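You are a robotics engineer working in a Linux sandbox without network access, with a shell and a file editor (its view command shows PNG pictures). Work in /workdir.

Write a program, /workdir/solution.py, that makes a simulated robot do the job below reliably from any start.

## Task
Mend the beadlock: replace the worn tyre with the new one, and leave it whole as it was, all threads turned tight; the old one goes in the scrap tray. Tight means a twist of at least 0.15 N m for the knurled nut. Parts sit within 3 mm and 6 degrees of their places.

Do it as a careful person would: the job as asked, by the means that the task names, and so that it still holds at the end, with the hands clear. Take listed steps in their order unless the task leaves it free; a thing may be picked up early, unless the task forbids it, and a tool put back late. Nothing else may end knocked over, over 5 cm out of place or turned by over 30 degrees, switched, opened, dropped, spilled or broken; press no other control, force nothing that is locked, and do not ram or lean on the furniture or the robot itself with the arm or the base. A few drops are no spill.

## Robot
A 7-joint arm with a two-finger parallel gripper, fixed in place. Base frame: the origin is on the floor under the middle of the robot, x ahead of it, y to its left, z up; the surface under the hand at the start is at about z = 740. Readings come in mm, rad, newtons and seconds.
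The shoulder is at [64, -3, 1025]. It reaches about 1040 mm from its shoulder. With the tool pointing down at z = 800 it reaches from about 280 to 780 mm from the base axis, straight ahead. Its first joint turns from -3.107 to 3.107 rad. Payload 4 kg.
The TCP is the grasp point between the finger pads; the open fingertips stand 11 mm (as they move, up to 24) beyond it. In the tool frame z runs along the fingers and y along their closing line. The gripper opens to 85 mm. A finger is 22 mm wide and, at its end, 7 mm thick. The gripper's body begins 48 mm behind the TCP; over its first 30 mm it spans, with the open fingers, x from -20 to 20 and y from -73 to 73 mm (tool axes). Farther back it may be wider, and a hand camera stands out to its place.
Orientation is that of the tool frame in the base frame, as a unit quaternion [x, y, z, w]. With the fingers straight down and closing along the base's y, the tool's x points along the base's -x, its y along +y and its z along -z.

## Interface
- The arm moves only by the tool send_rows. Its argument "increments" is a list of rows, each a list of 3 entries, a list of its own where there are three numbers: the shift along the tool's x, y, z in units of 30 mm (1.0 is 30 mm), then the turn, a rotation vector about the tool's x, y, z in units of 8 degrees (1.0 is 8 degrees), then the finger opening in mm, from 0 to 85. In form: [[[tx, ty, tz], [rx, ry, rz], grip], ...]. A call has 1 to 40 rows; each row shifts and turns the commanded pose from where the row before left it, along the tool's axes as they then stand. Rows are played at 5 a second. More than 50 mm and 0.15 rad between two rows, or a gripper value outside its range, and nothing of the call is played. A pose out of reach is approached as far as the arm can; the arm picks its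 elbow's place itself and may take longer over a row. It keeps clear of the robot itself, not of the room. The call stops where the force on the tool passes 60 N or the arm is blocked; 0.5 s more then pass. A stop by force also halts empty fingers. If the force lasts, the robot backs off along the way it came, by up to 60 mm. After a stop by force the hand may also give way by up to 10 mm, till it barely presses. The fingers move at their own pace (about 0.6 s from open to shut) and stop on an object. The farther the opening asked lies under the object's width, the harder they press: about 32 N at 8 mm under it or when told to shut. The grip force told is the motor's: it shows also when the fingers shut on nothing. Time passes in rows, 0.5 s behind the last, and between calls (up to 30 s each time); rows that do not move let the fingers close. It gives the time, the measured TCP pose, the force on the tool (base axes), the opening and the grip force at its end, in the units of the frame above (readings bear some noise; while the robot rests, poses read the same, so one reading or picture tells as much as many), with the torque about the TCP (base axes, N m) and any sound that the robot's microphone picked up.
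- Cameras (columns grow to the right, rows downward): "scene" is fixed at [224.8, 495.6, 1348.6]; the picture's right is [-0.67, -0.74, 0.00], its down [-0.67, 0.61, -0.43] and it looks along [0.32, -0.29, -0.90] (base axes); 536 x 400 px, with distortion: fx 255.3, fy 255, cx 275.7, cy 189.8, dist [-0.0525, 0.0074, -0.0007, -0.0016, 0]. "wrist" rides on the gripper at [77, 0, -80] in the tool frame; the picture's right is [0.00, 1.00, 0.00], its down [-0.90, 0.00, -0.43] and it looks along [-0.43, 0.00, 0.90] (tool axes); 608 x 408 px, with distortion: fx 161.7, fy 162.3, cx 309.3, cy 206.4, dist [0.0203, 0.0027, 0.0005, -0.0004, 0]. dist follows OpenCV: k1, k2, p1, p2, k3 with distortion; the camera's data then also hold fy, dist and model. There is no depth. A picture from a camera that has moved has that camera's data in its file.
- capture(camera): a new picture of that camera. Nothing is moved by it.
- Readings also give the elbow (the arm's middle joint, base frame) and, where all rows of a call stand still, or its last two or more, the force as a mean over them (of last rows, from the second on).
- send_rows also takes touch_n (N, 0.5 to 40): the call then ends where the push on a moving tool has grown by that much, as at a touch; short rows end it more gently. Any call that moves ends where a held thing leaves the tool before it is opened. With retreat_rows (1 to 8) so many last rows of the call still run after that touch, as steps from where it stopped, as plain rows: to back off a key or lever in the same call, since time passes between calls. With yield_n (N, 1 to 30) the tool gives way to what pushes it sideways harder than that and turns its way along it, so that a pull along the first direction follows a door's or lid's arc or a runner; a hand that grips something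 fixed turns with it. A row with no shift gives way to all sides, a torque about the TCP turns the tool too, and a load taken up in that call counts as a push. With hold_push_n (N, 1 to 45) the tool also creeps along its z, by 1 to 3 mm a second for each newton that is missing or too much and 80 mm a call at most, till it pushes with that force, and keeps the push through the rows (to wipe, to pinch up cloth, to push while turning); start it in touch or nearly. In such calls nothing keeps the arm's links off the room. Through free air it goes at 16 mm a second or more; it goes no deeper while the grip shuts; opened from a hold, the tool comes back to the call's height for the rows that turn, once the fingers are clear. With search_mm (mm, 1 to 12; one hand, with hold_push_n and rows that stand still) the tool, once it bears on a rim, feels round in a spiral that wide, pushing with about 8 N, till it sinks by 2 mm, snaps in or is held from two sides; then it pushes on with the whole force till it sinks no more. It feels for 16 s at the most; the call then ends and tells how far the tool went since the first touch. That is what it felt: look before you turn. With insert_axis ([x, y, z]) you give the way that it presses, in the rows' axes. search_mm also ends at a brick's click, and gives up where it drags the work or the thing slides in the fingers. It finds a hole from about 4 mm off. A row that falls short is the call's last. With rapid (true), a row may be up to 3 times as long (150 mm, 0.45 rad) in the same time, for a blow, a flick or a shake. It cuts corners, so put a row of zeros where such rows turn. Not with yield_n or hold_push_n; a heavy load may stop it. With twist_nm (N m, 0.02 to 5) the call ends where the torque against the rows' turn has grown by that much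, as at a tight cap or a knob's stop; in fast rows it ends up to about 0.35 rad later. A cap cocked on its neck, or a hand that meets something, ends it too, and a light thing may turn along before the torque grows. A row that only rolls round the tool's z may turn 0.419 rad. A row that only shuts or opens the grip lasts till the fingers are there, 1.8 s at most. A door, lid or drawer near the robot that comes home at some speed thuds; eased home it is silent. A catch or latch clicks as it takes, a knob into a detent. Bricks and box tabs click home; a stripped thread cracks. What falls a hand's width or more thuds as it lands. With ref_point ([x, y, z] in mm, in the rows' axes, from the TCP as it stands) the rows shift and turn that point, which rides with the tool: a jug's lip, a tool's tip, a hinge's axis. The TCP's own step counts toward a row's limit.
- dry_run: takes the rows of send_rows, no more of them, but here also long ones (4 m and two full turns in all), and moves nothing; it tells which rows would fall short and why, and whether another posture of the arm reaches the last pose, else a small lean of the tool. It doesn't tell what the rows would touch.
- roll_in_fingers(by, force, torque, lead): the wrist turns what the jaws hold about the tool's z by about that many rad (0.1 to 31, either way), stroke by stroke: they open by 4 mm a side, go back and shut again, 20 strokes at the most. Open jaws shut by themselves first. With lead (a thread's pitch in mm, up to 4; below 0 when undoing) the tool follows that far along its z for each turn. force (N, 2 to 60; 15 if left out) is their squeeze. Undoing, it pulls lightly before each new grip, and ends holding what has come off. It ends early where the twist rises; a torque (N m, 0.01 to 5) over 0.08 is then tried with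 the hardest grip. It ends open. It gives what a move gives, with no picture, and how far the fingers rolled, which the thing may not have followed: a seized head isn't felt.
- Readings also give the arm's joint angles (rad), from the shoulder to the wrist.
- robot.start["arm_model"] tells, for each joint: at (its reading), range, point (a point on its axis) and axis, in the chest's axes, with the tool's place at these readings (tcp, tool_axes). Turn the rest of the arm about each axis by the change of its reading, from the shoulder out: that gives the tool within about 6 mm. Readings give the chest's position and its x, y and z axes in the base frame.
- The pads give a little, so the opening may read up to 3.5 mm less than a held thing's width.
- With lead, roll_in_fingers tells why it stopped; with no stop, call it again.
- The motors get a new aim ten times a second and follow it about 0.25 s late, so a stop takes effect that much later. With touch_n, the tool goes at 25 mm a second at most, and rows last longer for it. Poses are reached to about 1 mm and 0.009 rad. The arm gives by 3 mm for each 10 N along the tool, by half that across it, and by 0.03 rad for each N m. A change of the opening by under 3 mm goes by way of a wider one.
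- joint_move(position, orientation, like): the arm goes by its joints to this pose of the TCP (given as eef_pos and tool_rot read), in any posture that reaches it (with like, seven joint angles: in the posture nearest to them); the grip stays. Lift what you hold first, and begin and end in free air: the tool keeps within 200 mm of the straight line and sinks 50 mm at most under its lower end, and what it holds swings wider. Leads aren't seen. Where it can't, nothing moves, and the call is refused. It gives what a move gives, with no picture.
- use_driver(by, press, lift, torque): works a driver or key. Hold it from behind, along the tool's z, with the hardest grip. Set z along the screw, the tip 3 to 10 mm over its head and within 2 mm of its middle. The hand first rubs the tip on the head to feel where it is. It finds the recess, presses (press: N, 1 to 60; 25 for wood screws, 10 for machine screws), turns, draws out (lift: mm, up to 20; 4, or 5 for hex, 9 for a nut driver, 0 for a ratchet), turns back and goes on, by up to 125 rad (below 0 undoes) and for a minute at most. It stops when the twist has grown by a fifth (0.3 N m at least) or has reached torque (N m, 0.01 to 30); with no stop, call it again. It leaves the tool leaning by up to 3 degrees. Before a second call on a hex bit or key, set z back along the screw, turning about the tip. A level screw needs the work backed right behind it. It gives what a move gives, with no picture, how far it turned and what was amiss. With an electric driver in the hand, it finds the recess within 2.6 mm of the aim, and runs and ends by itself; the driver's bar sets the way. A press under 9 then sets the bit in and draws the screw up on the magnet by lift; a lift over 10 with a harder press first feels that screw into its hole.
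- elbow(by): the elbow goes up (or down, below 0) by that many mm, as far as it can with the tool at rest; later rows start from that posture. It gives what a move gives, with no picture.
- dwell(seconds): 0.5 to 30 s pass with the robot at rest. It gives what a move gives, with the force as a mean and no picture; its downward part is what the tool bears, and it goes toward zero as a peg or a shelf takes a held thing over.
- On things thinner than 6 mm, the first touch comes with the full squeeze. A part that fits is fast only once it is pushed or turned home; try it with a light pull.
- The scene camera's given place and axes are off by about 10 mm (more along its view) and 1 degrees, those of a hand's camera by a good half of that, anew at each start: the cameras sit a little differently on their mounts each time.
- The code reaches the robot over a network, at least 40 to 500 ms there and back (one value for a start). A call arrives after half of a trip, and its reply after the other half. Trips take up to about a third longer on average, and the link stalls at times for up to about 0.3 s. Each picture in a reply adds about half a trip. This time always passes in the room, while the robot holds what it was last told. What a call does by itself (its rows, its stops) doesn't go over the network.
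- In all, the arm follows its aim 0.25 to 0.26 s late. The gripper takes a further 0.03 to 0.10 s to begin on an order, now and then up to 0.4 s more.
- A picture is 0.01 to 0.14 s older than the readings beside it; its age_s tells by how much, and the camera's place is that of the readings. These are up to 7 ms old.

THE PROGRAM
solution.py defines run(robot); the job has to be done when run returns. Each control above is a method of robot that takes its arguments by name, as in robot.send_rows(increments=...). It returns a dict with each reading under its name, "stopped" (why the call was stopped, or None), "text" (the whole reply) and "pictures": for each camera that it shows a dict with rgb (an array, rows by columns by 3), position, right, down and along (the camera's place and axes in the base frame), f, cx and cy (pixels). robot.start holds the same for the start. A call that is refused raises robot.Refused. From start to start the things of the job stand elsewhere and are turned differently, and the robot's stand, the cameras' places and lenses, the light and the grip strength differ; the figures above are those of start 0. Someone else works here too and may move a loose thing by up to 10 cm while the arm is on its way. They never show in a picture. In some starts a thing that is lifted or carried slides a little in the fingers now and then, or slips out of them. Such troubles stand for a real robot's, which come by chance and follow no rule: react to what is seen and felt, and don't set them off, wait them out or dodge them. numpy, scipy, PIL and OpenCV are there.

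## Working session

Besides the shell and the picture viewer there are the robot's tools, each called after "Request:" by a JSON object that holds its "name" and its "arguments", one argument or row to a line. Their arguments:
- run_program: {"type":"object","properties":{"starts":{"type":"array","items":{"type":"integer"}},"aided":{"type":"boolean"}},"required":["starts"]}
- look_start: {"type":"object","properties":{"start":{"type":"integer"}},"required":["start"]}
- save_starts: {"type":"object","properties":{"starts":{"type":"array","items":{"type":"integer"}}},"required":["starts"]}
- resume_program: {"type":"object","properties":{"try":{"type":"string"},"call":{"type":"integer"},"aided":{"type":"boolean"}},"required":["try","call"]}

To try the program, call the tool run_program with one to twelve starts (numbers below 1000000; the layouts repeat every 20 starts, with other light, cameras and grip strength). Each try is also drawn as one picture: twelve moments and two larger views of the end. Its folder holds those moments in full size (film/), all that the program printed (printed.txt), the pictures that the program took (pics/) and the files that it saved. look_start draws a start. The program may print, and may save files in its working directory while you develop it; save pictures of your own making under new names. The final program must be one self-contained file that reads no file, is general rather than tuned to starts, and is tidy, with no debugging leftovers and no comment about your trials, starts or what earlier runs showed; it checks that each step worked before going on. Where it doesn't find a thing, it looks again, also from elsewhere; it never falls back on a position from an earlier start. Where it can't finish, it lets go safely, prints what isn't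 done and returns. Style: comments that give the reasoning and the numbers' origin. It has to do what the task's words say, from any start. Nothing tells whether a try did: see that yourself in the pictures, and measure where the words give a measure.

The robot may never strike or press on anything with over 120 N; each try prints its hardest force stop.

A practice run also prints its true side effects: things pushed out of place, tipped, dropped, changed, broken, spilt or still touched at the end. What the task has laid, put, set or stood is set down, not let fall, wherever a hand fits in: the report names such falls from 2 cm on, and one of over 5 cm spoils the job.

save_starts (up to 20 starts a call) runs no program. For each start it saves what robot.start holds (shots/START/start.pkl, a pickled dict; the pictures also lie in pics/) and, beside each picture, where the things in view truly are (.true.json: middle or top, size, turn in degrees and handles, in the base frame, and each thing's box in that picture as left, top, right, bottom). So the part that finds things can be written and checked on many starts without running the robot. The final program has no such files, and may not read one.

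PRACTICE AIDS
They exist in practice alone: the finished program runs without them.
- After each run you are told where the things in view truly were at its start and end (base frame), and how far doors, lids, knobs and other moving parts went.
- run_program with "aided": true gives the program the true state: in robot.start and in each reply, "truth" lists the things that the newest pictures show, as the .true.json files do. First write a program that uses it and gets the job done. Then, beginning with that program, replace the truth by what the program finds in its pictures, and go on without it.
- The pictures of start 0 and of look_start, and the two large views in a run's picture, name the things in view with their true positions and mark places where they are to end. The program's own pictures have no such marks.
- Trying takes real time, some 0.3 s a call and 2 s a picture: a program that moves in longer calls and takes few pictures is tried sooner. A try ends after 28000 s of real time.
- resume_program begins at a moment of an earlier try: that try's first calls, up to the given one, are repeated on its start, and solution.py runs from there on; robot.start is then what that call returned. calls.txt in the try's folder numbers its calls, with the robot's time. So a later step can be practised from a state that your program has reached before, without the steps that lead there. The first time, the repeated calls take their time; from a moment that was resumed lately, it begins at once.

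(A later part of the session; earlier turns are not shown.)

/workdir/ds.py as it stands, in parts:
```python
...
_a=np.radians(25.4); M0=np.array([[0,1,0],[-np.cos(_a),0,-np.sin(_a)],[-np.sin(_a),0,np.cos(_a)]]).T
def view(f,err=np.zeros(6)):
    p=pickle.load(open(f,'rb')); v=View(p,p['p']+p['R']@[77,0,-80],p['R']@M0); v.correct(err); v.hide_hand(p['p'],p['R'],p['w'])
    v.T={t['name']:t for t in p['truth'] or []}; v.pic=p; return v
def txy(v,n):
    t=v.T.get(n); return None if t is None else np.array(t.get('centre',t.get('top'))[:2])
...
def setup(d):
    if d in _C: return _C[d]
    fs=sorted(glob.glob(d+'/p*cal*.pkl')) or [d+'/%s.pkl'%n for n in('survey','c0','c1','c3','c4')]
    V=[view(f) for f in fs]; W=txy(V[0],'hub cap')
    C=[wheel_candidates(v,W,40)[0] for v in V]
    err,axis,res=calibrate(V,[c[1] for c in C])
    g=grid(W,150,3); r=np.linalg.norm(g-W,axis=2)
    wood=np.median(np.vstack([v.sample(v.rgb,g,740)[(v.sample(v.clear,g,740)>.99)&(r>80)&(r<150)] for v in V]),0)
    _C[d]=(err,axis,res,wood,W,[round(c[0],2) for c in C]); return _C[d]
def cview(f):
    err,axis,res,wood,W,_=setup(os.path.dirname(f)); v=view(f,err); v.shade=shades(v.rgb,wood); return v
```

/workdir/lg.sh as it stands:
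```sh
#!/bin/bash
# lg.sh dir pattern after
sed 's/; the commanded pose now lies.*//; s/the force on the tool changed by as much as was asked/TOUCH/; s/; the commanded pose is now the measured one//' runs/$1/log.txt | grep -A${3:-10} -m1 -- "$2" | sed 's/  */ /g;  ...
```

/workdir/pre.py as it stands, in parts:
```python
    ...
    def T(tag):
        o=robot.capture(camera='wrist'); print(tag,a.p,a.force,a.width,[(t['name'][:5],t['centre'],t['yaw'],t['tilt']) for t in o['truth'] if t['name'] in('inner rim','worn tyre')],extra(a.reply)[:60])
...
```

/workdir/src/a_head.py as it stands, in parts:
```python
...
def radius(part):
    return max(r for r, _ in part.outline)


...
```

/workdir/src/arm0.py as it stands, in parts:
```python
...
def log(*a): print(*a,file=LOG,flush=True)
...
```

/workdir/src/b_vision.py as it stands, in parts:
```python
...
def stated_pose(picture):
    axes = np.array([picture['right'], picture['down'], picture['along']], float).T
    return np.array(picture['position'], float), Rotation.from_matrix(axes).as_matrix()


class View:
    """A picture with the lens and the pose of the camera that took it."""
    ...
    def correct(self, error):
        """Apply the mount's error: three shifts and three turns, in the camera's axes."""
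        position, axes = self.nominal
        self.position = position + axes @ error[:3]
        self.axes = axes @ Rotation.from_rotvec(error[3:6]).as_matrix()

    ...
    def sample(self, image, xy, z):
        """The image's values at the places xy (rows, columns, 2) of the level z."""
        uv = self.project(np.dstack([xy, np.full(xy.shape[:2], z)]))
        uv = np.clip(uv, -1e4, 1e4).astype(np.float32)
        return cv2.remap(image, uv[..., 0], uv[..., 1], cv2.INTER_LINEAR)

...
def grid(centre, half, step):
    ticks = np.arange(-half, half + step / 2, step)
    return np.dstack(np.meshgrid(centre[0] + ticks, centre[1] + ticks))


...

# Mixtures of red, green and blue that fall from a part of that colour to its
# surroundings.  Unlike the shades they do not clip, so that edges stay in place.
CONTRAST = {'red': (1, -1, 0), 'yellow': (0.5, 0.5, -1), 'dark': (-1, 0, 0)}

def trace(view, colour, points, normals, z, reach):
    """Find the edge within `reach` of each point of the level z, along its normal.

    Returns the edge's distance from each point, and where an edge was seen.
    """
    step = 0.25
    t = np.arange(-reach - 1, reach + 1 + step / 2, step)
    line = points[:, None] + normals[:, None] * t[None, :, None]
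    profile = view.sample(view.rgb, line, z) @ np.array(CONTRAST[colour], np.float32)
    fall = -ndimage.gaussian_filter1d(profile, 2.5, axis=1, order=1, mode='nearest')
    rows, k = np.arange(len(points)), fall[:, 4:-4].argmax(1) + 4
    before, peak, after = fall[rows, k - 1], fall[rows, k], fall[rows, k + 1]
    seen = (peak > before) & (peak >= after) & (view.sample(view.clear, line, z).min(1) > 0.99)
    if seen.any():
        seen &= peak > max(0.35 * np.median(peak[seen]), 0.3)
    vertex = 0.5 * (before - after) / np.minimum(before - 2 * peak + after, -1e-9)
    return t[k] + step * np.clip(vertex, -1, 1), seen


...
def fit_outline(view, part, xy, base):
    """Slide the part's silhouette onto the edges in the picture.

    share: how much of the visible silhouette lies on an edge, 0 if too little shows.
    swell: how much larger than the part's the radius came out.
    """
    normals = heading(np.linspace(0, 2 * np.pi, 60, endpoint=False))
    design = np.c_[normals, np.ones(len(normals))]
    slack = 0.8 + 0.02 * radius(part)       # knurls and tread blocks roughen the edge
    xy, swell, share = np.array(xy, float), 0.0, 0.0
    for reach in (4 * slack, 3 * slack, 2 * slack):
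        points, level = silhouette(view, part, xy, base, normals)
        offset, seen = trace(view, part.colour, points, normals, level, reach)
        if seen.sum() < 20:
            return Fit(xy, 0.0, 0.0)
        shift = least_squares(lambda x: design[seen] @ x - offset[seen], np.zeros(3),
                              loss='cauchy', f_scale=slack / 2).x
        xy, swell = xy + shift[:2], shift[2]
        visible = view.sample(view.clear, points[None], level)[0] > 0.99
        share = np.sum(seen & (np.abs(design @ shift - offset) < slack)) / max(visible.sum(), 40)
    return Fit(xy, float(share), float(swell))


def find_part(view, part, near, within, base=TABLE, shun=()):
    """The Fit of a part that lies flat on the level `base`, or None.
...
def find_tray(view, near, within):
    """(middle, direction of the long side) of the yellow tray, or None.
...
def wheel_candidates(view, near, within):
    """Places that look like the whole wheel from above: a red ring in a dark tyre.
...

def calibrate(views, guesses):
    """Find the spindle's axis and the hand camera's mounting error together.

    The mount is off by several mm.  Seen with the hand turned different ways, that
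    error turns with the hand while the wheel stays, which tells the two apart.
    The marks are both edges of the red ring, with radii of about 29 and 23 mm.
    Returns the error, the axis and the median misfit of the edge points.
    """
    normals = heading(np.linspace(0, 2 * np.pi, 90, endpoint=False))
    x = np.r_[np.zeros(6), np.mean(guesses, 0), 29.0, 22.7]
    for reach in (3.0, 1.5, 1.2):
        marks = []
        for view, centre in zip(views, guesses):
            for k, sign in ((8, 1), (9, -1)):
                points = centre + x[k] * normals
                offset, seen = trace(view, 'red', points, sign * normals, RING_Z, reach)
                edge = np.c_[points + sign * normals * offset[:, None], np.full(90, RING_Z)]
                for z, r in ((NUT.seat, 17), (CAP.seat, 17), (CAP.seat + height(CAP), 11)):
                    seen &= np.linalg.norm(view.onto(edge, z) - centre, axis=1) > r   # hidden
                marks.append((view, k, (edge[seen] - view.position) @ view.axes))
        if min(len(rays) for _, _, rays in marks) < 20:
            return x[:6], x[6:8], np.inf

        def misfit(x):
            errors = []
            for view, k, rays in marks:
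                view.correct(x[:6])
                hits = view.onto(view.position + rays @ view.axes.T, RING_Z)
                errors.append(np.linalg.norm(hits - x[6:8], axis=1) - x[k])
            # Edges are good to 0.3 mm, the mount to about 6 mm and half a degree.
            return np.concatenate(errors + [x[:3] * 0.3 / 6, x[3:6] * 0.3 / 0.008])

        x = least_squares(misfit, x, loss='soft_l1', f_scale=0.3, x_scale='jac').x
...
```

```bash
cd /workdir && python3 - <<'E'
s=open('src/b_vision.py').read()
s=s.replace("def calibrate(views, guesses):","def calibrate(views, guesses, error):")
s=s.replace("x = np.r_[np.zeros(6), np.mean(guesses, 0), 29.0, 22.7]","radii = np.array([29.0, 22.7])\n    x = np.r_[error, np.mean(guesses, 0), radii]")
s=s.replace("""            # Edges are good to 0.3 mm, the mount to about 6 mm and half a degree.
            return np.concatenate(errors + [x[:3] * 0.3 / 6, x[3:6] * 0.3 / 0.008])
""","""            # Weighed as edges good to 0.3 mm, a mount to 6 mm and half a degree.
            return np.concatenate(errors + [x[:3] * 0.3 / 6, x[3:6] * 0.3 / 0.008,
                                            3 * (x[8:] - radii)])
""")
open('src/b_vision.py','w').write(s)
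s=open('ds.py').read()
s=s.replace("""    C=[wheel_candidates(v,W,40)[0] for v in V]
    err,axis,res=calibrate(V,[c[1] for c in C])
""","""    N=[v for v in V if gap(v.position,W)<40]
    C=[wheel_candidates(v,W,40)[0] for v in N]
    err,axis,res=calibrate(N,[c[1] for c in C],np.zeros(6))
    for v in V: v.correct(err)
    err,axis,res=calibrate(V,[axis]*len(V),err)
""")
open('ds.py','w').write(s)
E
cat > ev.py <<'E'
from ds import *
import sys,time
N={'hub cap':CAP,'knurled nut':NUT,'brass hub weight':WEIGHT,'outer rim':RIM,'new tyre':TYRE}
res={n:[] for n in N}; tr=[]
for f in sorted(glob.glob(sys.argv[1])):
    if 'scene' in f: continue
    v=cview(f); W=setup(os.path.dirname(f))[4]
    for n,part in N.items():
        t=v.T.get(n)
        if not t or 'foot_top_z' not in t or t['foot_top_z'][0]>742 or t['tilt']>5: continue
        c=txy(v,n); d=c-v.position[:2]; ang=np.degrees(np.arctan(np.linalg.norm(d)/(v.position[2]-750)))
        g=grid(c,radius(part)+3,3); 
        if ang>45 or v.sample(v.clear,g,750).min()<.99: continue
        shun=[(W,60)]+([(txy(v,'scrap tray'),60)] if txy(v,'scrap tray') is not None else [])
        fit=find_part(v,part,c+[30,-40],120,shun=shun)
        if fit is None or gap(fit.xy,c)>2.5: print('BAD',f[5:],n,round(ang),fit,fit_outline(v,part,c,740))
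        else:
            u=d/np.linalg.norm(d); e=fit.xy-c; res[n].append([ang,e@u,u[0]*e[1]-u[1]*e[0],fit.share,fit.swell])
    if 'cal' in f or 'tray' in f or 'wor' in f:
        t=[t for t in v.pic['truth'] if t['name']=='scrap tray']
        if t:
            c=np.array(t[0].get('top',t[0].get('centre'))[:2]); t0=time.time(); sc,xy,a=find_tray(v,c+[30,30],120)
            tr.append((f[9:],round(sc,2),None if xy is None else round(gap(xy,c),1),None if xy is None else round((np.degrees(a)-t[0]['yaw']+90)%180-90)))
for n,r in res.items():
    r=np.array(r); print(n,len(r),'mean',r.mean(0),'sd',r.std(0),'min',r.min(0),'max',r.max(0))
if len(sys.argv)>2:
  for t in tr: print(t[0][5:-4],*t[1:],end=' | ')
print(time.time()-t0)
E
time python3 ev.py 'runs/018*/p*.pkl' 1
```

```text
BAD 018_start0/p07_nut.pkl hub cap 23 None Fit(xy=array([232.55, 391.28]), share=0.9666666666666667, swell=-1.360038869346101)
BAD 018_start0/p07_nut.pkl new tyre 29 Fit(xy=array([194.47, 461.04]), share=0.9, swell=1.2327379579953746) Fit(xy=array([194.41, 461.05]), share=0.9166666666666666, swell=1.2699217110670058)
BAD 018_start0/p08_hold_knu.pkl hub cap 30 None Fit(xy=array([232.87, 391.11]), share=0.9833333333333333, swell=-1.4747183417253542)
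BAD 018_start0/p14_find_wor.pkl hub cap 30 None Fit(xy=array([233.33, 390.29]), share=0.9833333333333333, swell=-1.531332847706204)
BAD 018_start0/p15_hold_wor.pkl hub cap 32 None Fit(xy=array([233.13, 389.52]), share=0.9833333333333333, swell=-1.645835641043744)
BAD 018_start0/p16_over_tray.pkl outer rim 37 Fit(xy=array([426.54, 389.86]), share=1.0, swell=-0.4455091078150937) Fit(xy=array([426.53, 389.86]), share=1.0, swell=-0.4477019040723019)
BAD 018_start0/p18_put_tray.pkl outer rim 35 Fit(xy=array([426.48, 389.72]), share=1.0, swell=-0.40149386084824085) Fit(xy=array([426.48, 389.72]), share=1.0, swell=-0.3961994984702774)
BAD 018_start0/p21_over_wheel.pkl hub cap 32 None Fit(xy=array([233.75, 390.51]), share=0.95, swell=-1.6177398601375323)
BAD 018_start0/p23_put_wheel.pkl hub cap 29 None Fit(xy=array([233.54, 390.16]), share=0.9833333333333333, swell=-1.4291658070222761)
BAD 018_start0/p25_over_out.pkl hub cap 39 Fit(xy=array([235.39, 389.87]), share=1.0, swell=-1.2046733363398479) Fit(xy=array([234.98, 389.63]), share=0.9833333333333333, swell=-1.3628055373725347)
BAD 018_start0/p25_over_out.pkl brass hub weight 24 Fit(xy=array([355.97, 389.41]), share=1.0, swell=-0.895841325547512) Fit(xy=array([355.97, 389.42]), share=1.0, swell=-0.8923984200981803)
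BAD 018_start0/p26_on_out.pkl hub cap 40 Fit(xy=array([234.27, 389.74]), share=1.0, swell=-1.041414224649946) Fit(xy=array([233.84, 389.45]), share=0.9666666666666667, swell=-1.3213596128348046)
BAD 018_start0/p26_on_out.pkl brass hub weight 24 Fit(xy=array([355.03, 389.49]), share=1.0, swell=-0.9202873203772471) Fit(xy=array([355.03, 389.5 ]), share=1.0, swell=-0.9209330925480993)
BAD 018_start0/p28_over_bra.pkl hub cap 39 Fit(xy=array([234.84, 389.81]), share=1.0, swell=-1.0826946785920986) Fit(xy=array([233.94, 389.44]), share=1.0, swell=-1.4926422905498278)
BAD 018_start0/p29_on_bra.pkl hub cap 40 Fit(xy=array([234.57, 389.86]), share=0.9666666666666667, swell=-1.151516554275638) Fit(xy=array([234.55, 389.86]), share=0.9666666666666667, swell=-1.1653388014021653)
BAD 018_start0/p30_find_knu.pkl hub cap 33 None Fit(xy=array([232.66, 391.27]), share=0.9833333333333333, swell=-1.4467381812965436)
BAD 018_start0/p31_over_knu.pkl hub cap 39 Fit(xy=array([233.94, 389.83]), share=0.9333333333333333, swell=-1.3219300088326777) Fit(xy=array([233.95, 389.83]), share=0.9166666666666666, swell=-1.3179206390266713)
BAD 018_start0/p32_on_knu.pkl hub cap 40 Fit(xy=array([235.45, 390.13]), share=0.9666666666666667, swell=-1.2533132664377733) Fit(xy=array([235.44, 390.13]), share=0.9666666666666667, swell=-1.2383796609260265)
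BAD 018_start13/p07_nut.pkl hub cap 23 None Fit(xy=array([231.62, 339.97]), share=0.9, swell=-1.54909536479876)
BAD 018_start13/p14_find_wor.pkl hub cap 29 None Fit(xy=array([231.23, 340.53]), share=0.9166666666666666, swell=-1.5304626046611596)
BAD 018_start13/p15_hold_wor.pkl hub cap 31 None Fit(xy=array([230.69, 340.01]), share=0.85, swell=-1.6469196989414916)
BAD 018_start13/p21_over_wheel.pkl hub cap 30 None Fit(xy=array([231.22, 340.58]), share=0.9, swell=-1.600572745966747)
BAD 018_start13/p23_put_wheel.pkl hub cap 28 None Fit(xy=array([230.8 , 341.02]), share=0.9166666666666666, swell=-1.6253990852458158)
BAD 018_start13/p28_over_bra.pkl hub cap 39 Fit(xy=array([232.72, 339.68]), share=0.8666666666666667, swell=-0.5714545232357078) Fit(xy=array([232.7 , 339.67]), share=0.9166666666666666, swell=-0.5743602758174374)
BAD 018_start13/p29_on_bra.pkl hub cap 40 Fit(xy=array([232.14, 340.25]), share=1.0, swell=-0.9124376905586199) Fit(xy=array([232.17, 340.24]), share=1.0, swell=-0.9018443225522439)
BAD 018_start2/p07_nut.pkl hub cap 26 None Fit(xy=array([132.31, 441.27]), share=0.9333333333333333, swell=-1.5285133521664647)
BAD 018_start2/p09_parked_knu.pkl hub cap 32 None Fit(xy=array([132.78, 442.78]), share=0.9833333333333333, swell=-1.5480721281176755)
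BAD 018_start2/p14_find_wor.pkl hub cap 32 None Fit(xy=array([132.72, 441.92]), share=1.0, swell=-1.4432143420259527)
BAD 018_start2/p15_hold_wor.pkl hub cap 34 None Fit(xy=array([131.84, 441.18]), share=0.9833333333333333, swell=-1.555970136707582)
BAD 018_start2/p18_put_tray.pkl brass hub weight 44 None Fit(xy=array([252.36, 440.74]), share=1.0, swell=-1.6697997344572535)
BAD 018_start3/p14_find_wor.pkl hub cap 23 Fit(xy=array([ 291.18, -233.15]), share=0.9666666666666667, swell=-1.3036051320568518) Fit(xy=array([ 291.17, -233.17]), share=0.9666666666666667, swell=-1.2978593789739918)
BAD 018_start3/p15_hold_wor.pkl hub cap 26 None Fit(xy=array([ 290.6 , -232.84]), share=1.0, swell=-1.4987426649451776)
BAD 018_start3/p19_find_new.pkl hub cap 19 Fit(xy=array([ 290.32, -236.91]), share=1.0, swell=-1.1824775840946318) Fit(xy=array([ 290.32, -236.92]), share=1.0, swell=-1.1861226443821673)
BAD 018_start7/p07_nut.pkl hub cap 25 None Fit(xy=array([231.74, 442.  ]), share=0.9166666666666666, swell=-1.648789038335474)
BAD 018_start7/p08_hold_knu.pkl hub cap 32 None Fit(xy=array([231.38, 443.91]), share=1.0, swell=-1.5419390718548587)
BAD 018_start7/p09_parked_knu.pkl hub cap 34 None Fit(xy=array([231.77, 443.65]), share=0.9333333333333333, swell=-1.6211364602167808)
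BAD 018_start7/p14_find_wor.pkl hub cap 32 None Fit(xy=array([231.18, 442.44]), share=0.8833333333333333, swell=-1.6375470560747798)
BAD 018_start7/p15_hold_wor.pkl hub cap 34 None Fit(xy=array([230.14, 442.24]), share=0.9, swell=-1.6905935099626475)
BAD 018_start7/p16_over_tray.pkl brass hub weight 43 None Fit(xy=array([351.22, 442.4 ]), share=0.95, swell=-1.60424794715447)
BAD 018_start7/p18_put_tray.pkl brass hub weight 41 None Fit(xy=array([351.72, 443.46]), share=0.95, swell=-1.6521868706414093)
BAD 018_start7/p21_over_wheel.pkl hub cap 34 None Fit(xy=array([230.17, 442.89]), share=0.9333333333333333, swell=-1.6579147611918592)
BAD 018_start7/p23_put_wheel.pkl hub cap 32 None Fit(xy=array([230.51, 442.96]), share=0.95, swell=-1.5697845401250459)
BAD 018_start7/p24_find_out.pkl brass hub weight 36 Fit(xy=array([352.85, 443.33]), share=0.9833333333333333, swell=-1.5084568025043552) Fit(xy=array([352.81, 443.35]), share=0.9833333333333333, swell=-1.5106159841513147)
BAD 018_start8/p02_cal2.pkl new tyre 35 Fit(xy=array([ 517.86, -252.98]), share=0.9166666666666666, swell=1.4956403739590751) Fit(xy=array([ 517.86, -252.95]), share=0.9166666666666666, swell=1.5082616969464924)
BAD 018_start8/p17_low_tray.pkl brass hub weight 37 None Fit(xy=array([ 293.17, -402.77]), share=0.7, swell=-1.564140487977578)
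BAD 018_start8/p25_over_out.pkl hub cap 33 None Fit(xy=array([ 291.02, -282.79]), share=0.9666666666666667, swell=-1.6726678756237168)
BAD 018_start8/p26_on_out.pkl hub cap 35 None Fit(xy=array([ 290.62, -282.78]), share=0.95, swell=-1.7001186613313497)
BAD 018_start8/p28_over_bra.pkl hub cap 34 None Fit(xy=array([ 290.88, -283.02]), share=0.95, swell=-1.6478793840842496)
BAD 018_start8/p29_on_bra.pkl hub cap 35 None Fit(xy=array([ 290.68, -283.13]), share=0.9666666666666667, swell=-1.7649933296137283)
BAD 018_start8/p31_over_knu.pkl hub cap 34 None Fit(xy=array([ 290.4 , -282.93]), share=0.9666666666666667, swell=-1.6401018285051259)
BAD 018_start8/p32_on_knu.pkl hub cap 35 None Fit(xy=array([ 291.18, -283.07]), share=0.95, swell=-1.6986259938199235)
hub cap 35 mean [27.32  1.36  0.11  0.95 -0.94] sd [10.57  0.71  0.81  0.08  0.33] min [ 8.06 -0.92 -1.25  0.68 -1.34] max [43.03  2.47  2.16  1.   -0.37]
knurled nut 59 mean [23.41  0.56  0.4   1.   -0.38] sd [7.75 0.63 0.88 0.   0.13] min [ 5.58 -0.65 -1.81  1.   -0.74] max [39.78  2.01  1.88  1.   -0.18]
brass hub weight 51 mean [16.23  0.97  0.16  0.99 -0.69] sd [8.35 0.64 0.94 0.03 0.45] min [ 2.55 -0.26 -2.04  0.83 -1.48] max [35.17  2.27  1.99  1.    0.55]
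outer rim 27 mean [18.66  0.15 -0.34  1.   -0.22] sd [7.75 0.7  0.57 0.   0.11] min [ 7.66 -1.45 -1.34  1.   -0.4 ] max [39.05  1.63  1.01  1.    0.05]
new tyre 18 mean [30.    0.8  -0.06  0.89  0.88] sd [5.18 0.79 0.85 0.07 0.34] min [24.64 -0.42 -2.13  0.72  0.24] max [44.86  2.15  1.26  0.98  1.58]
0/p00_cal0 0.76 2.5 1 | 0/p01_cal1 0.42 16.8 -89 | 0/p02_cal2 0.37 13.5 -89 | 0/p03_cal3 0.59 7.5 1 | 0/p04_cal4 0.78 5.0 1 | 0/p14_find_wor 0.74 9.0 1 | 0/p15_hold_wor 0.75 5.6 1 | 0/p16_over_tray 0.54 3.5 1 | 0/p17_low_tray 0.28 2.5 1 | 0/p18_put_tray 0.32 2.5 1 | 13/p00_cal0 0.71 3.5 0 | 13/p01_cal1 0.4 11.2 0 | 13/p02_cal2 0.48 7.1 0 | 13/p03_cal3 0.22 5.6 0 | 13/p04_cal4 0.47 9.0 -90 | 13/p14_find_wor 0.64 9.0 -90 | 13/p15_hold_wor 0.63 10.6 -90 | 13/p16_over_tray 0.5 2.5 0 | 13/p17_low_tray 0.24 5.0 0 | 13/p18_put_tray 0.25 2.5 0 | 2/p00_cal0 0.73 5.6 2 | 2/p01_cal1 0.34 19.5 89 | 2/p02_cal2 0.23 9.0 2 | 2/p03_cal3 0.46 7.9 2 | 2/p04_cal4 0.69 5.0 -1 | 2/p14_find_wor 0.73 7.9 2 | 2/p15_hold_wor 0.74 10.3 2 | 2/p16_over_tray 0.52 2.5 -1 | 2/p17_low_tray 0.26 5.0 -1 | 2/p18_put_tray 0.31 2.5 -1 | 3/p00_cal0 0.79 0.0 0 | 3/p01_cal1 0.65 13.5 -3 | 3/p02_cal2 0.72 5.6 0 | 3/p03_cal3 0.39 5.6 0 | 3/p04_cal4 0.67 3.5 3 | 3/p14_find_wor 0.76 5.6 0 | 3/p15_hold_wor 0.77 5.6 0 | 3/p16_over_tray 0.42 2.5 -3 | 3/p17_low_tray 0.17 10.3 -90 | 3/p18_put_tray 0.07 2.5 -3 | 7/p00_cal0 0.75 7.9 -1 | 7/p01_cal1 0.5 16.0 -1 | 7/p02_cal2 0.57 10.6 -1 | 7/p03_cal3 0.21 7.5 -1 | 7/p04_cal4 0.51 5.6 -1 | 7/p14_find_wor 0.67 7.9 -1 | 7/p15_hold_wor 0.66 7.9 -1 | 7/p16_over_tray 0.52 3.5 -1 | 7/p17_low_tray 0.22 5.6 -1 | 7/p18_put_tray 0.13 2.5 -1 | 8/p00_cal0 0.72 5.6 -1 | 8/p01_cal1 0.26 12.5 -4 | 8/p02_cal2 0.49 7.5 -1 | 8/p03_cal3 0.32 7.1 -1 | 8/p04_cal4 0.57 10.3 89 | 8/p14_find_wor 0.75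 11.2 89 | 8/p15_hold_wor 0.74 11.2 89 | 8/p16_over_tray 0.45 5.6 -1 | 8/p17_low_tray 0.2 5.6 -1 | 8/p18_put_tray 0.11 0.0 -1 | 1.8964836597442627
real	0m30.080s
user	0m29.808s
sys	0m0.260s
```

```bash
cd /workdir && python3 - <<'E'
s=open('src/b_vision.py').read()
a=s.index("# Mixtures of red"); b=s.index("def trace")
s=s[:a]+s[b:]
s=s.replace("def trace(view, colour, points","def trace(view, image, points")
s=s.replace("profile = view.sample(view.rgb, line, z) @ np.array(CONTRAST[colour], np.float32)","profile = view.sample(image, line, z)")
s=s.replace("seen &= peak > max(0.35 * np.median(peak[seen]), 0.3)","seen &= peak > max(0.35 * np.median(peak[seen]), 0.005)")
s=s.replace("trace(view, part.colour, points","trace(view, image, points")
s=s.replace("    xy, swell, share = np.array(xy","    image = edge_image(view,part)\n    xy, swell, share = np.array(xy")
s=s.replace("trace(view, 'red', points","trace(view, redness, points")
s=s.replace("""        for view, centre in zip(views, guesses):
""","""        for view, centre in zip(views, guesses):
            redness = (view.rgb[..., 0] - view.rgb[..., 1]) / 100
""")
open('src/b_vision.py','w').write(s)
s=open('ds.py').read()
s=s.replace("def view(f,err=np.zeros(6)):","def view(f,err=np.zeros(6),d=np.zeros(3)):").replace("v=View(p,p['p']+p['R']@[77,0,-80],p['R']@M0)","sp,sa=stated_pose(p); v=View(p,sp-d,sa)")
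s=s.replace("    V=[view(f) for f in fs]; W=","""    V=[view(f) for f in fs]
    A=np.vstack([np.c_[v.pic['R'][:2,:2],np.eye(2)] for v in V]); b=np.concatenate([(v.position-v.pic['p'])[:2] for v in V])
    dd=np.r_[np.linalg.lstsq(A,b,rcond=None)[0][2:],0]; _D[d]=dd
    V=[view(f,d=dd) for f in fs]; W=""").replace("_C={}","_C={};_D={}").replace("v=view(f,err); v.shade","v=view(f,err,_D[os.path.dirname(f)]); v.wood=wood; v.shade")
open('ds.py','w').write(s)
E
cat > z.py <<'E'
from ds import *
import ds
for d in sorted(glob.glob('runs/014*')+glob.glob('runs/018*')):
    err,axis,res,wood,W,sc=setup(d); print(axis-W,round(res,2),end=' ')
print()
N={'hub':('hub cap',CAP),'knu':('knurled nut',NUT),'bra':('brass hub weight',WEIGHT),'out':('outer rim',RIM),'new':('new tyre',TYRE)}
F={'shade':lambda v,p:v.shade[p.colour],
   'lin':lambda v,p:(v.rgb/v.wood).astype(np.float32)@np.float32({'red':(.7,-1,0),'yellow':(.4,.4,-1),'dark':(-1,0,0)}[p.colour]),
   'log':lambda v,p:np.log(v.rgb+8)@np.float32({'red':(1,-1,0),'yellow':(0,1,-1),'dark':(-1,0,0)}[p.colour])}
for k,(n,part) in N.items():
  V=[cview(f) for f in sorted(glob.glob(f'runs/018*/p*parked_{k}.pkl')+glob.glob(f'runs/018*/p*find_{k}.pkl'))]
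  for fn in F:
    ds.edge_image=F[fn]; r=[]
    for v in V:
        if v.T[n]['tilt']>5: continue
        c=txy(v,n); fit=fit_outline(v,part,c+[1,-1],740); r.append([*(v.pic['R'][:2,:2].T@(fit.xy-c)),fit.share,fit.swell])
    r=np.array(r); print(n,fn,len(r),'mean',r.mean(0),'sd',r.std(0),'minshare',r[:,2].min().round(2))
E
python3 z.py
```

```text
[ 0.19 -0.11] 0.1 [ 0.49 -0.05] 0.13 [ 0.39 -0.13] 0.11 [0.45 0.2 ] 0.12 [-0.17 -0.39] 0.12 [0.06 0.1 ] 0.11 [ 0.38 -0.31] 0.13 [-0.11 -0.15] 0.14 [ 0.4 -0.1] 0.11 [ 0.19 -0.3 ] 0.12 [ 0.45 -0.34] 0.13 [ 0.21 -0.3 ] 0.12 [ 0.29 -0.47] 0.14 [-0.16 -0.41] 0.17 [ 0.48 -0.22] 0.14 [0.08 0.25] 0.16 
hub cap shade 9 mean [-0.28  0.15  1.   -0.11] sd [0.41 0.11 0.   0.1 ] minshare 1.0
hub cap lin 9 mean [-0.3   0.14  1.   -0.35] sd [0.42 0.14 0.   0.1 ] minshare 1.0
hub cap log 9 mean [-0.48  0.2   1.   -0.72] sd [0.42 0.14 0.   0.14] minshare 1.0
knurled nut shade 9 mean [ 0.26  0.1   1.   -0.09] sd [0.16 0.29 0.   0.27] minshare 1.0
knurled nut lin 9 mean [ 0.01  0.08  1.   -0.39] sd [0.26 0.24 0.   0.07] minshare 1.0
knurled nut log 9 mean [ 0.05  0.08  1.   -0.71] sd [0.25 0.25 0.   0.13] minshare 1.0
brass hub weight shade 10 mean [-0.27 -0.04  1.    0.43] sd [0.37 0.43 0.   0.13] minshare 1.0
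brass hub weight lin 10 mean [-0.46  0.04  0.97  0.68] sd [0.43 0.45 0.04 0.2 ] minshare 0.87
brass hub weight log 10 mean [-0.51  0.06  1.    0.59] sd [0.39 0.44 0.01 0.18] minshare 0.97
outer rim shade 9 mean [ 0.42 -0.25  1.    0.09] sd [0.53 0.18 0.01 0.16] minshare 0.98
outer rim lin 9 mean [ 0.38 -0.02  0.99  0.2 ] sd [0.53 0.18 0.02 0.1 ] minshare 0.95
outer rim log 9 mean [ 0.44 -0.09  1.    0.1 ] sd [0.52 0.23 0.   0.12] minshare 1.0
new tyre shade 6 mean [0.26 0.08 0.85 1.43] sd [0.35 0.32 0.06 0.18] minshare 0.77
new tyre lin 6 mean [-0.22 -0.5   0.91  0.93] sd [0.27 0.23 0.01 0.16] minshare 0.88
new tyre log 6 mean [-0.03 -0.38  0.91  0.24] sd [0.26 0.22 0.02 0.29] minshare 0.88
```

```bash
cd /workdir && python3 - <<'E'
import re,numpy as np
for s in (0,13,8):
    out=[]
    for l in open(f'runs/018_start{s}/log.txt'):
        m=re.match(r'(\d+) \S+ (go|jump) \[(.*?)\].*?-> \[(.*?)\] F \[(.*?)\].* w (\S+)',l)
        if m:
            a,b,f=[np.array(m[k].split(),float) for k in(3,4,5)]
            if float(m[6])>40 and 'stopped' not in l and (25<int(m[1])<85 or int(m[1])>190): out.append('%s%s:%.1f'%(m[1],'J' if m[2]=='jump' else '',b[2]-a[2]))
    print(s,' '.join(out))
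E
./lg.sh 018_start0 "SCREWED" 22 170| grep -v SNAP;  grep -B3 SCREWED runs/018_start0/log.txt | cut -c1-300
```

```text
0 26:-0.3 28:0.0 37:-0.5 38:0.5 43:1.8 44:1.1 49:0.8 50:1.3 55:2.1 56:2.3 61:2.4 62:2.4 67:3.1 68:3.5 79:0.0 80:-0.3 81J:-0.3 83:-0.2 84:-1.7 195:-0.7 196:0.3 199:-0.1 200:-0.2 203:-1.9 204:-0.7 207:-1.5 208:-1.1 211:-2.1 212:-2.4 215:-2.8 216:-3.2 219:-3.0 220:-2.8 235:-0.1 236:0.0 237:0.2 238:-0.1 239J:-0.1 241:-0.7 242:-0.4 244:-0.3 245:-0.4 252:0.0 253:0.5 254J:0.2 256:-0.9
13 26:-0.2 28:-0.1 37:-0.1 38:1.0 43:0.4 44:0.6 49:1.6 50:1.4 55:0.8 56:1.1 61:1.3 62:2.9 67:2.5 68:3.5 79:0.0 80:2.2 81J:0.0 83:1.3 84:0.2 196:-12.6 197:-17.1 200:-18.4 201:-17.6 204:-16.9 205:-18.1 208:-18.8 209:-18.8 212:-18.5 213:-19.0 216:-18.4 217:-19.8 220:-19.6 221:-19.9 236:-0.2 237:0.1 238:-0.3 239:-0.1 240J:0.1 242:-0.4 243:-0.3 254:0.0 255:-0.8 256J:-0.4 258:2.6
8 26:0.8 28:0.3 37:0.6 38:1.0 43:0.5 44:1.2 49:1.4 50:1.3 55:1.6 56:2.3 61:2.1 62:2.5 67:2.8 68:2.8 79:0.0 80:0.7 81J:-0.6 83:0.6 84:0.8 194:-0.7 195:0.7 198:-1.2 199:-0.6 202:-0.9 203:-1.3 206:-2.0 207:-2.0 210:-2.4 211:-1.9 214:-2.8 215:-2.8 223:-0.1 224:1.3 225:0.3 226:0.1 227J:0.2 229:-0.1 230:-0.4 232:-0.3 233:-0.5 244:-0.5
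 SCREWED 39.25697818613824 -0.12
223 454.5 go [330.1 517.2 846.1] y2.34 g0 -> [330.1 517.1 846.1] F [-0.67 0.07 0.17] Tz -0.04 w 29.2 
224 455.9 go [330.1 517.2 846.1] y2.24 g0 -> [330.1 517.2 846.1] F [-0.13 0.21 0.13] Tz 0.1 w 29.2 
225 457.1 go [330.1 517.2 846.1] y2.24 g0 -> [330.1 517.2 846.1] F [0.16 0.35 0.26] Tz 0.06 w 29.2 
226 458.5 go [330.1 517.2 846.1] y2.14 g0 -> [330.2 517.2 846. ] F [0.61 0.17 0.84] Tz 0.13 w 29.2 
227 459.8 go [330.1 517.2 846.1] y2.14 g0 -> [330.2 517.2 846. ] F [0.48 0.2 0.24] Tz 0.09 w 29.2 
228 461.2 go [330.1 517.2 846.1] y2.04 g0 -> [330.2 517.2 846. ] F [ 0.29 -0.06 0.52] Tz 0.19 w 29.2 
229 462.4 go [330.1 517.2 846.1] y2.04 g0 -> [330.3 517.2 846. ] F [ 0.05 -0.12 0.18] Tz 0.23 w 29.2 
230 463.8 go [330.1 517.2 846.1] y1.94 g0 -> [330.2 517.2 846. ] F [0.03 0.15 0.57] Tz 0.14 w 29.2 
231 465.0 go [330.1 517.2 846.1] y1.94 g0 -> [330.2 517.2 846. ] F [-0.04 -0.05 0.57] Tz 0.05 w 29.2 
232 466.4 go [330.1 517.2 846.1] y1.84 g0 -> [330.3 517.2 846. ] F [ 0.5 -0.37 0.24] Tz 0.14 w 29.2 
233 467.6 go [330.1 517.2 846.1] y1.84 g0 -> [330.3 517.2 846. ] F [0.24 0.09 0.36] Tz 0.18 w 29.2 
234 469.1 go [330.1 517.2 846.1] y1.74 g0 -> [330.3 517.2 846. ] F [0.14 0.08 0.55] Tz 0.17 w 29.2 
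235 470.7 go [330.1 517.2 846.1] y1.74 g44 -> [330.3 517.3 846. ] F [0.21 0.03 0.13] Tz 0.04 w 44.4 
236 472.1 go [330. 517. 890.] y1.74 g44 -> [330.3 516.6 890. ] F [ 0. -0.4 0.4] Tz 0.0 w 44.4 
237 474.8 go [330. 517. 890.] y-0.47 g44 -> [330.8 517.1 890.2] F [0.2 0.4 0.1] Tz 0.0 w 44.4 
238 476.1 go [330. 517. 890.] y-0.47 g44 -> [330.9 517. 889.9] F [0.22 0.1 0.09] Tz 0.0 w 44.4 
239 477.3 jump [330. 517. 890.] -> [330.3 516.9 889.9] F [-0.1 -0.2 0.8] Tz 0.02 w 44.4 
241 480.1 go [235. 392. 880.] y-0.47 g60 -> [232.8 391.8 879.3] F [ 0.1 -0.2 0. ] Tz 0.02 w 60.5 
242 481.9 go [235. 392. 880.] y-0.47 g60 -> [232.1 391.4 879.6] F [ 0. 0.15 -0.11] Tz 0.0 w 60.5 
244 484.0 go [235. 392. 785.5] y-0.47 g40 -> [234.2 391.8 785.2] F [-0.2 -0.4 -0.5] Tz 0.0 w 40.5 
220 449.4 go [330.   517.   849.78] y3.80 g44 -> [330.1 517.2 847. ] F [-0.8 -0.4 -0.9] Tz -0.02 w 43.9 
221 451.0 go [330.   517.   849.78] y3.80 g0 -> [330.4 517.1 846.4] F [ 0.32 -0.56  0.38] Tz 0.0 w 29.3 
222 453.3 go [330.   517.   848.92] y-1.60 g0 -> [330.1 517.2 846.1] F [ 0.8  0.7 -0.1] Tz -0.12 w 29.2 stopped in row 5: the torque grew by the amount asked; the commanded pose is now the measured one
   SCREWED 39.25697818613824 -0.12
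```

```bash
cd /workdir; ls; wc -l src/* *.py; cat src/a_head.py
```

```text
base.py
cal.py
cal_body.py
crop.py
ds.py
e1.py
ev.py
geo.py
lg.sh
ov.py
pics
pre.py
runs
shots
skel.py
solution.py
src
start0
sv.py
tile.py
tr.py
tt.py
v
z.py
   81 src/a_head.py
   51 src/arm0.py
  285 src/b_vision.py
   66 base.py
   88 cal.py
   74 cal_body.py
   12 crop.py
   32 ds.py
    9 e1.py
   28 ev.py
    7 geo.py
   13 ov.py
   13 pre.py
  110 skel.py
   73 solution.py
   21 sv.py
   15 tile.py
    6 tr.py
    5 tt.py
   17 z.py
 1006 total
"""Mend the beadlock wheel: take the stack apart, change the tyre, build it up again.

The wheel stands on a threaded spindle.  From the top: hub cap (snapped on),
knurled nut (threaded), brass weight, outer rim, tyre, inner rim (all loose).
Lengths are in mm, angles in rad, forces in N, and places in the base frame.
"""
from collections import namedtuple

import cv2
import numpy as np
from scipy import ndimage
from scipy.optimize import least_squares
from scipy.spatial.transform import Rotation

# ---------------------------------------------------------------- the things
# Heights and diameters are the parts' own dimensions; they say nothing about
# where anything stands, which always comes from the pictures.
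TABLE = 740.0                 # given with the task
SPINDLE_TOP = TABLE + 105.0
RING_Z = TABLE + 68.0         # upper face of the outer rim's red ring, on the wheel

# outline: (radius, height) of the circles whose hull is the part's silhouette.
# hole: radius inside which the part need not show its colour.
# seat: height of its underside on the wheel.
# hold: TCP above its underside.  The fingertips reach 23 to 24 mm beyond the
#   TCP, so that they end 1 mm above the table; on the rim they hold the hub.
# width: what the jaws read on it.  opening: the jaws' gap for passing over it.
Part = namedtuple('Part', 'name colour outline hole seat hold width opening')
CAP = Part('hub cap', 'red', ((8.5, 0), (8.5, 11), (7, 13)), 0, TABLE + 96, 25.5, 17, 40)
NUT = Part('knurled nut', 'dark', ((15, 0), (15, 11)), 5, TABLE + 84, 25.0, 29.5, 46)
WEIGHT = Part('brass weight', 'yellow', ((13, 0), (13, 7)), 5, TABLE + 77, 25.0, 25.5, 44)
RIM = Part('outer rim', 'red', ((29, 10), (29, 13)), 23, TABLE + 55, 36.0, 20, 33)
TYRE = Part('tyre', 'dark', ((44, 1), (50, 6), (52, 13), (52, 31), (50, 38), (44, 43)),
            30, TABLE + 23, 45.5, 31.5, 48)
TRAY_SIZE = np.array([150.0, 136.0])   # outer size at the lip
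TRAY_FLOOR, TRAY_LIP = TABLE + 4.0, TABLE + 26.0

UP = np.array([0.0, 0.0, 1.0])


def at(xy, z):
    return np.array([xy[0], xy[1], z], float)


def heading(angle):
    return np.stack([np.cos(angle), np.sin(angle)], -1)


def bearing(xy):
    """Direction of a place as seen from the shoulder, which is at x = 64."""
    return float(np.arctan2(xy[1], xy[0] - 64.0))


def wrap(angle):
    return (angle + np.pi) % (2 * np.pi) - np.pi


def gap(a, b):
    return float(np.hypot(a[0] - b[0], a[1] - b[1]))


def radius(part):
    return max(r for r, _ in part.outline)


def height(part):
    return max(z for _, z in part.outline)


def fingertip(width):
    """How far the fingertips stand beyond the TCP: 24 mm shut, 11 mm wide open."""
    return float(np.interp(width, [17, 30, 45, 60, 85], [24.2, 23.4, 21.8, 18.9, 11.0]))


def tool_axes(yaw, lean=0.0):
    """Fingers down, the camera's side towards `yaw`; `lean` tips the hand towards its +y."""
    c, s = np.cos(yaw), np.sin(yaw)
    upright = np.array([[c, s, 0], [s, -c, 0], [0, 0, -1.0]])
    return upright @ Rotation.from_rotvec([lean, 0, 0]).as_matrix()
```

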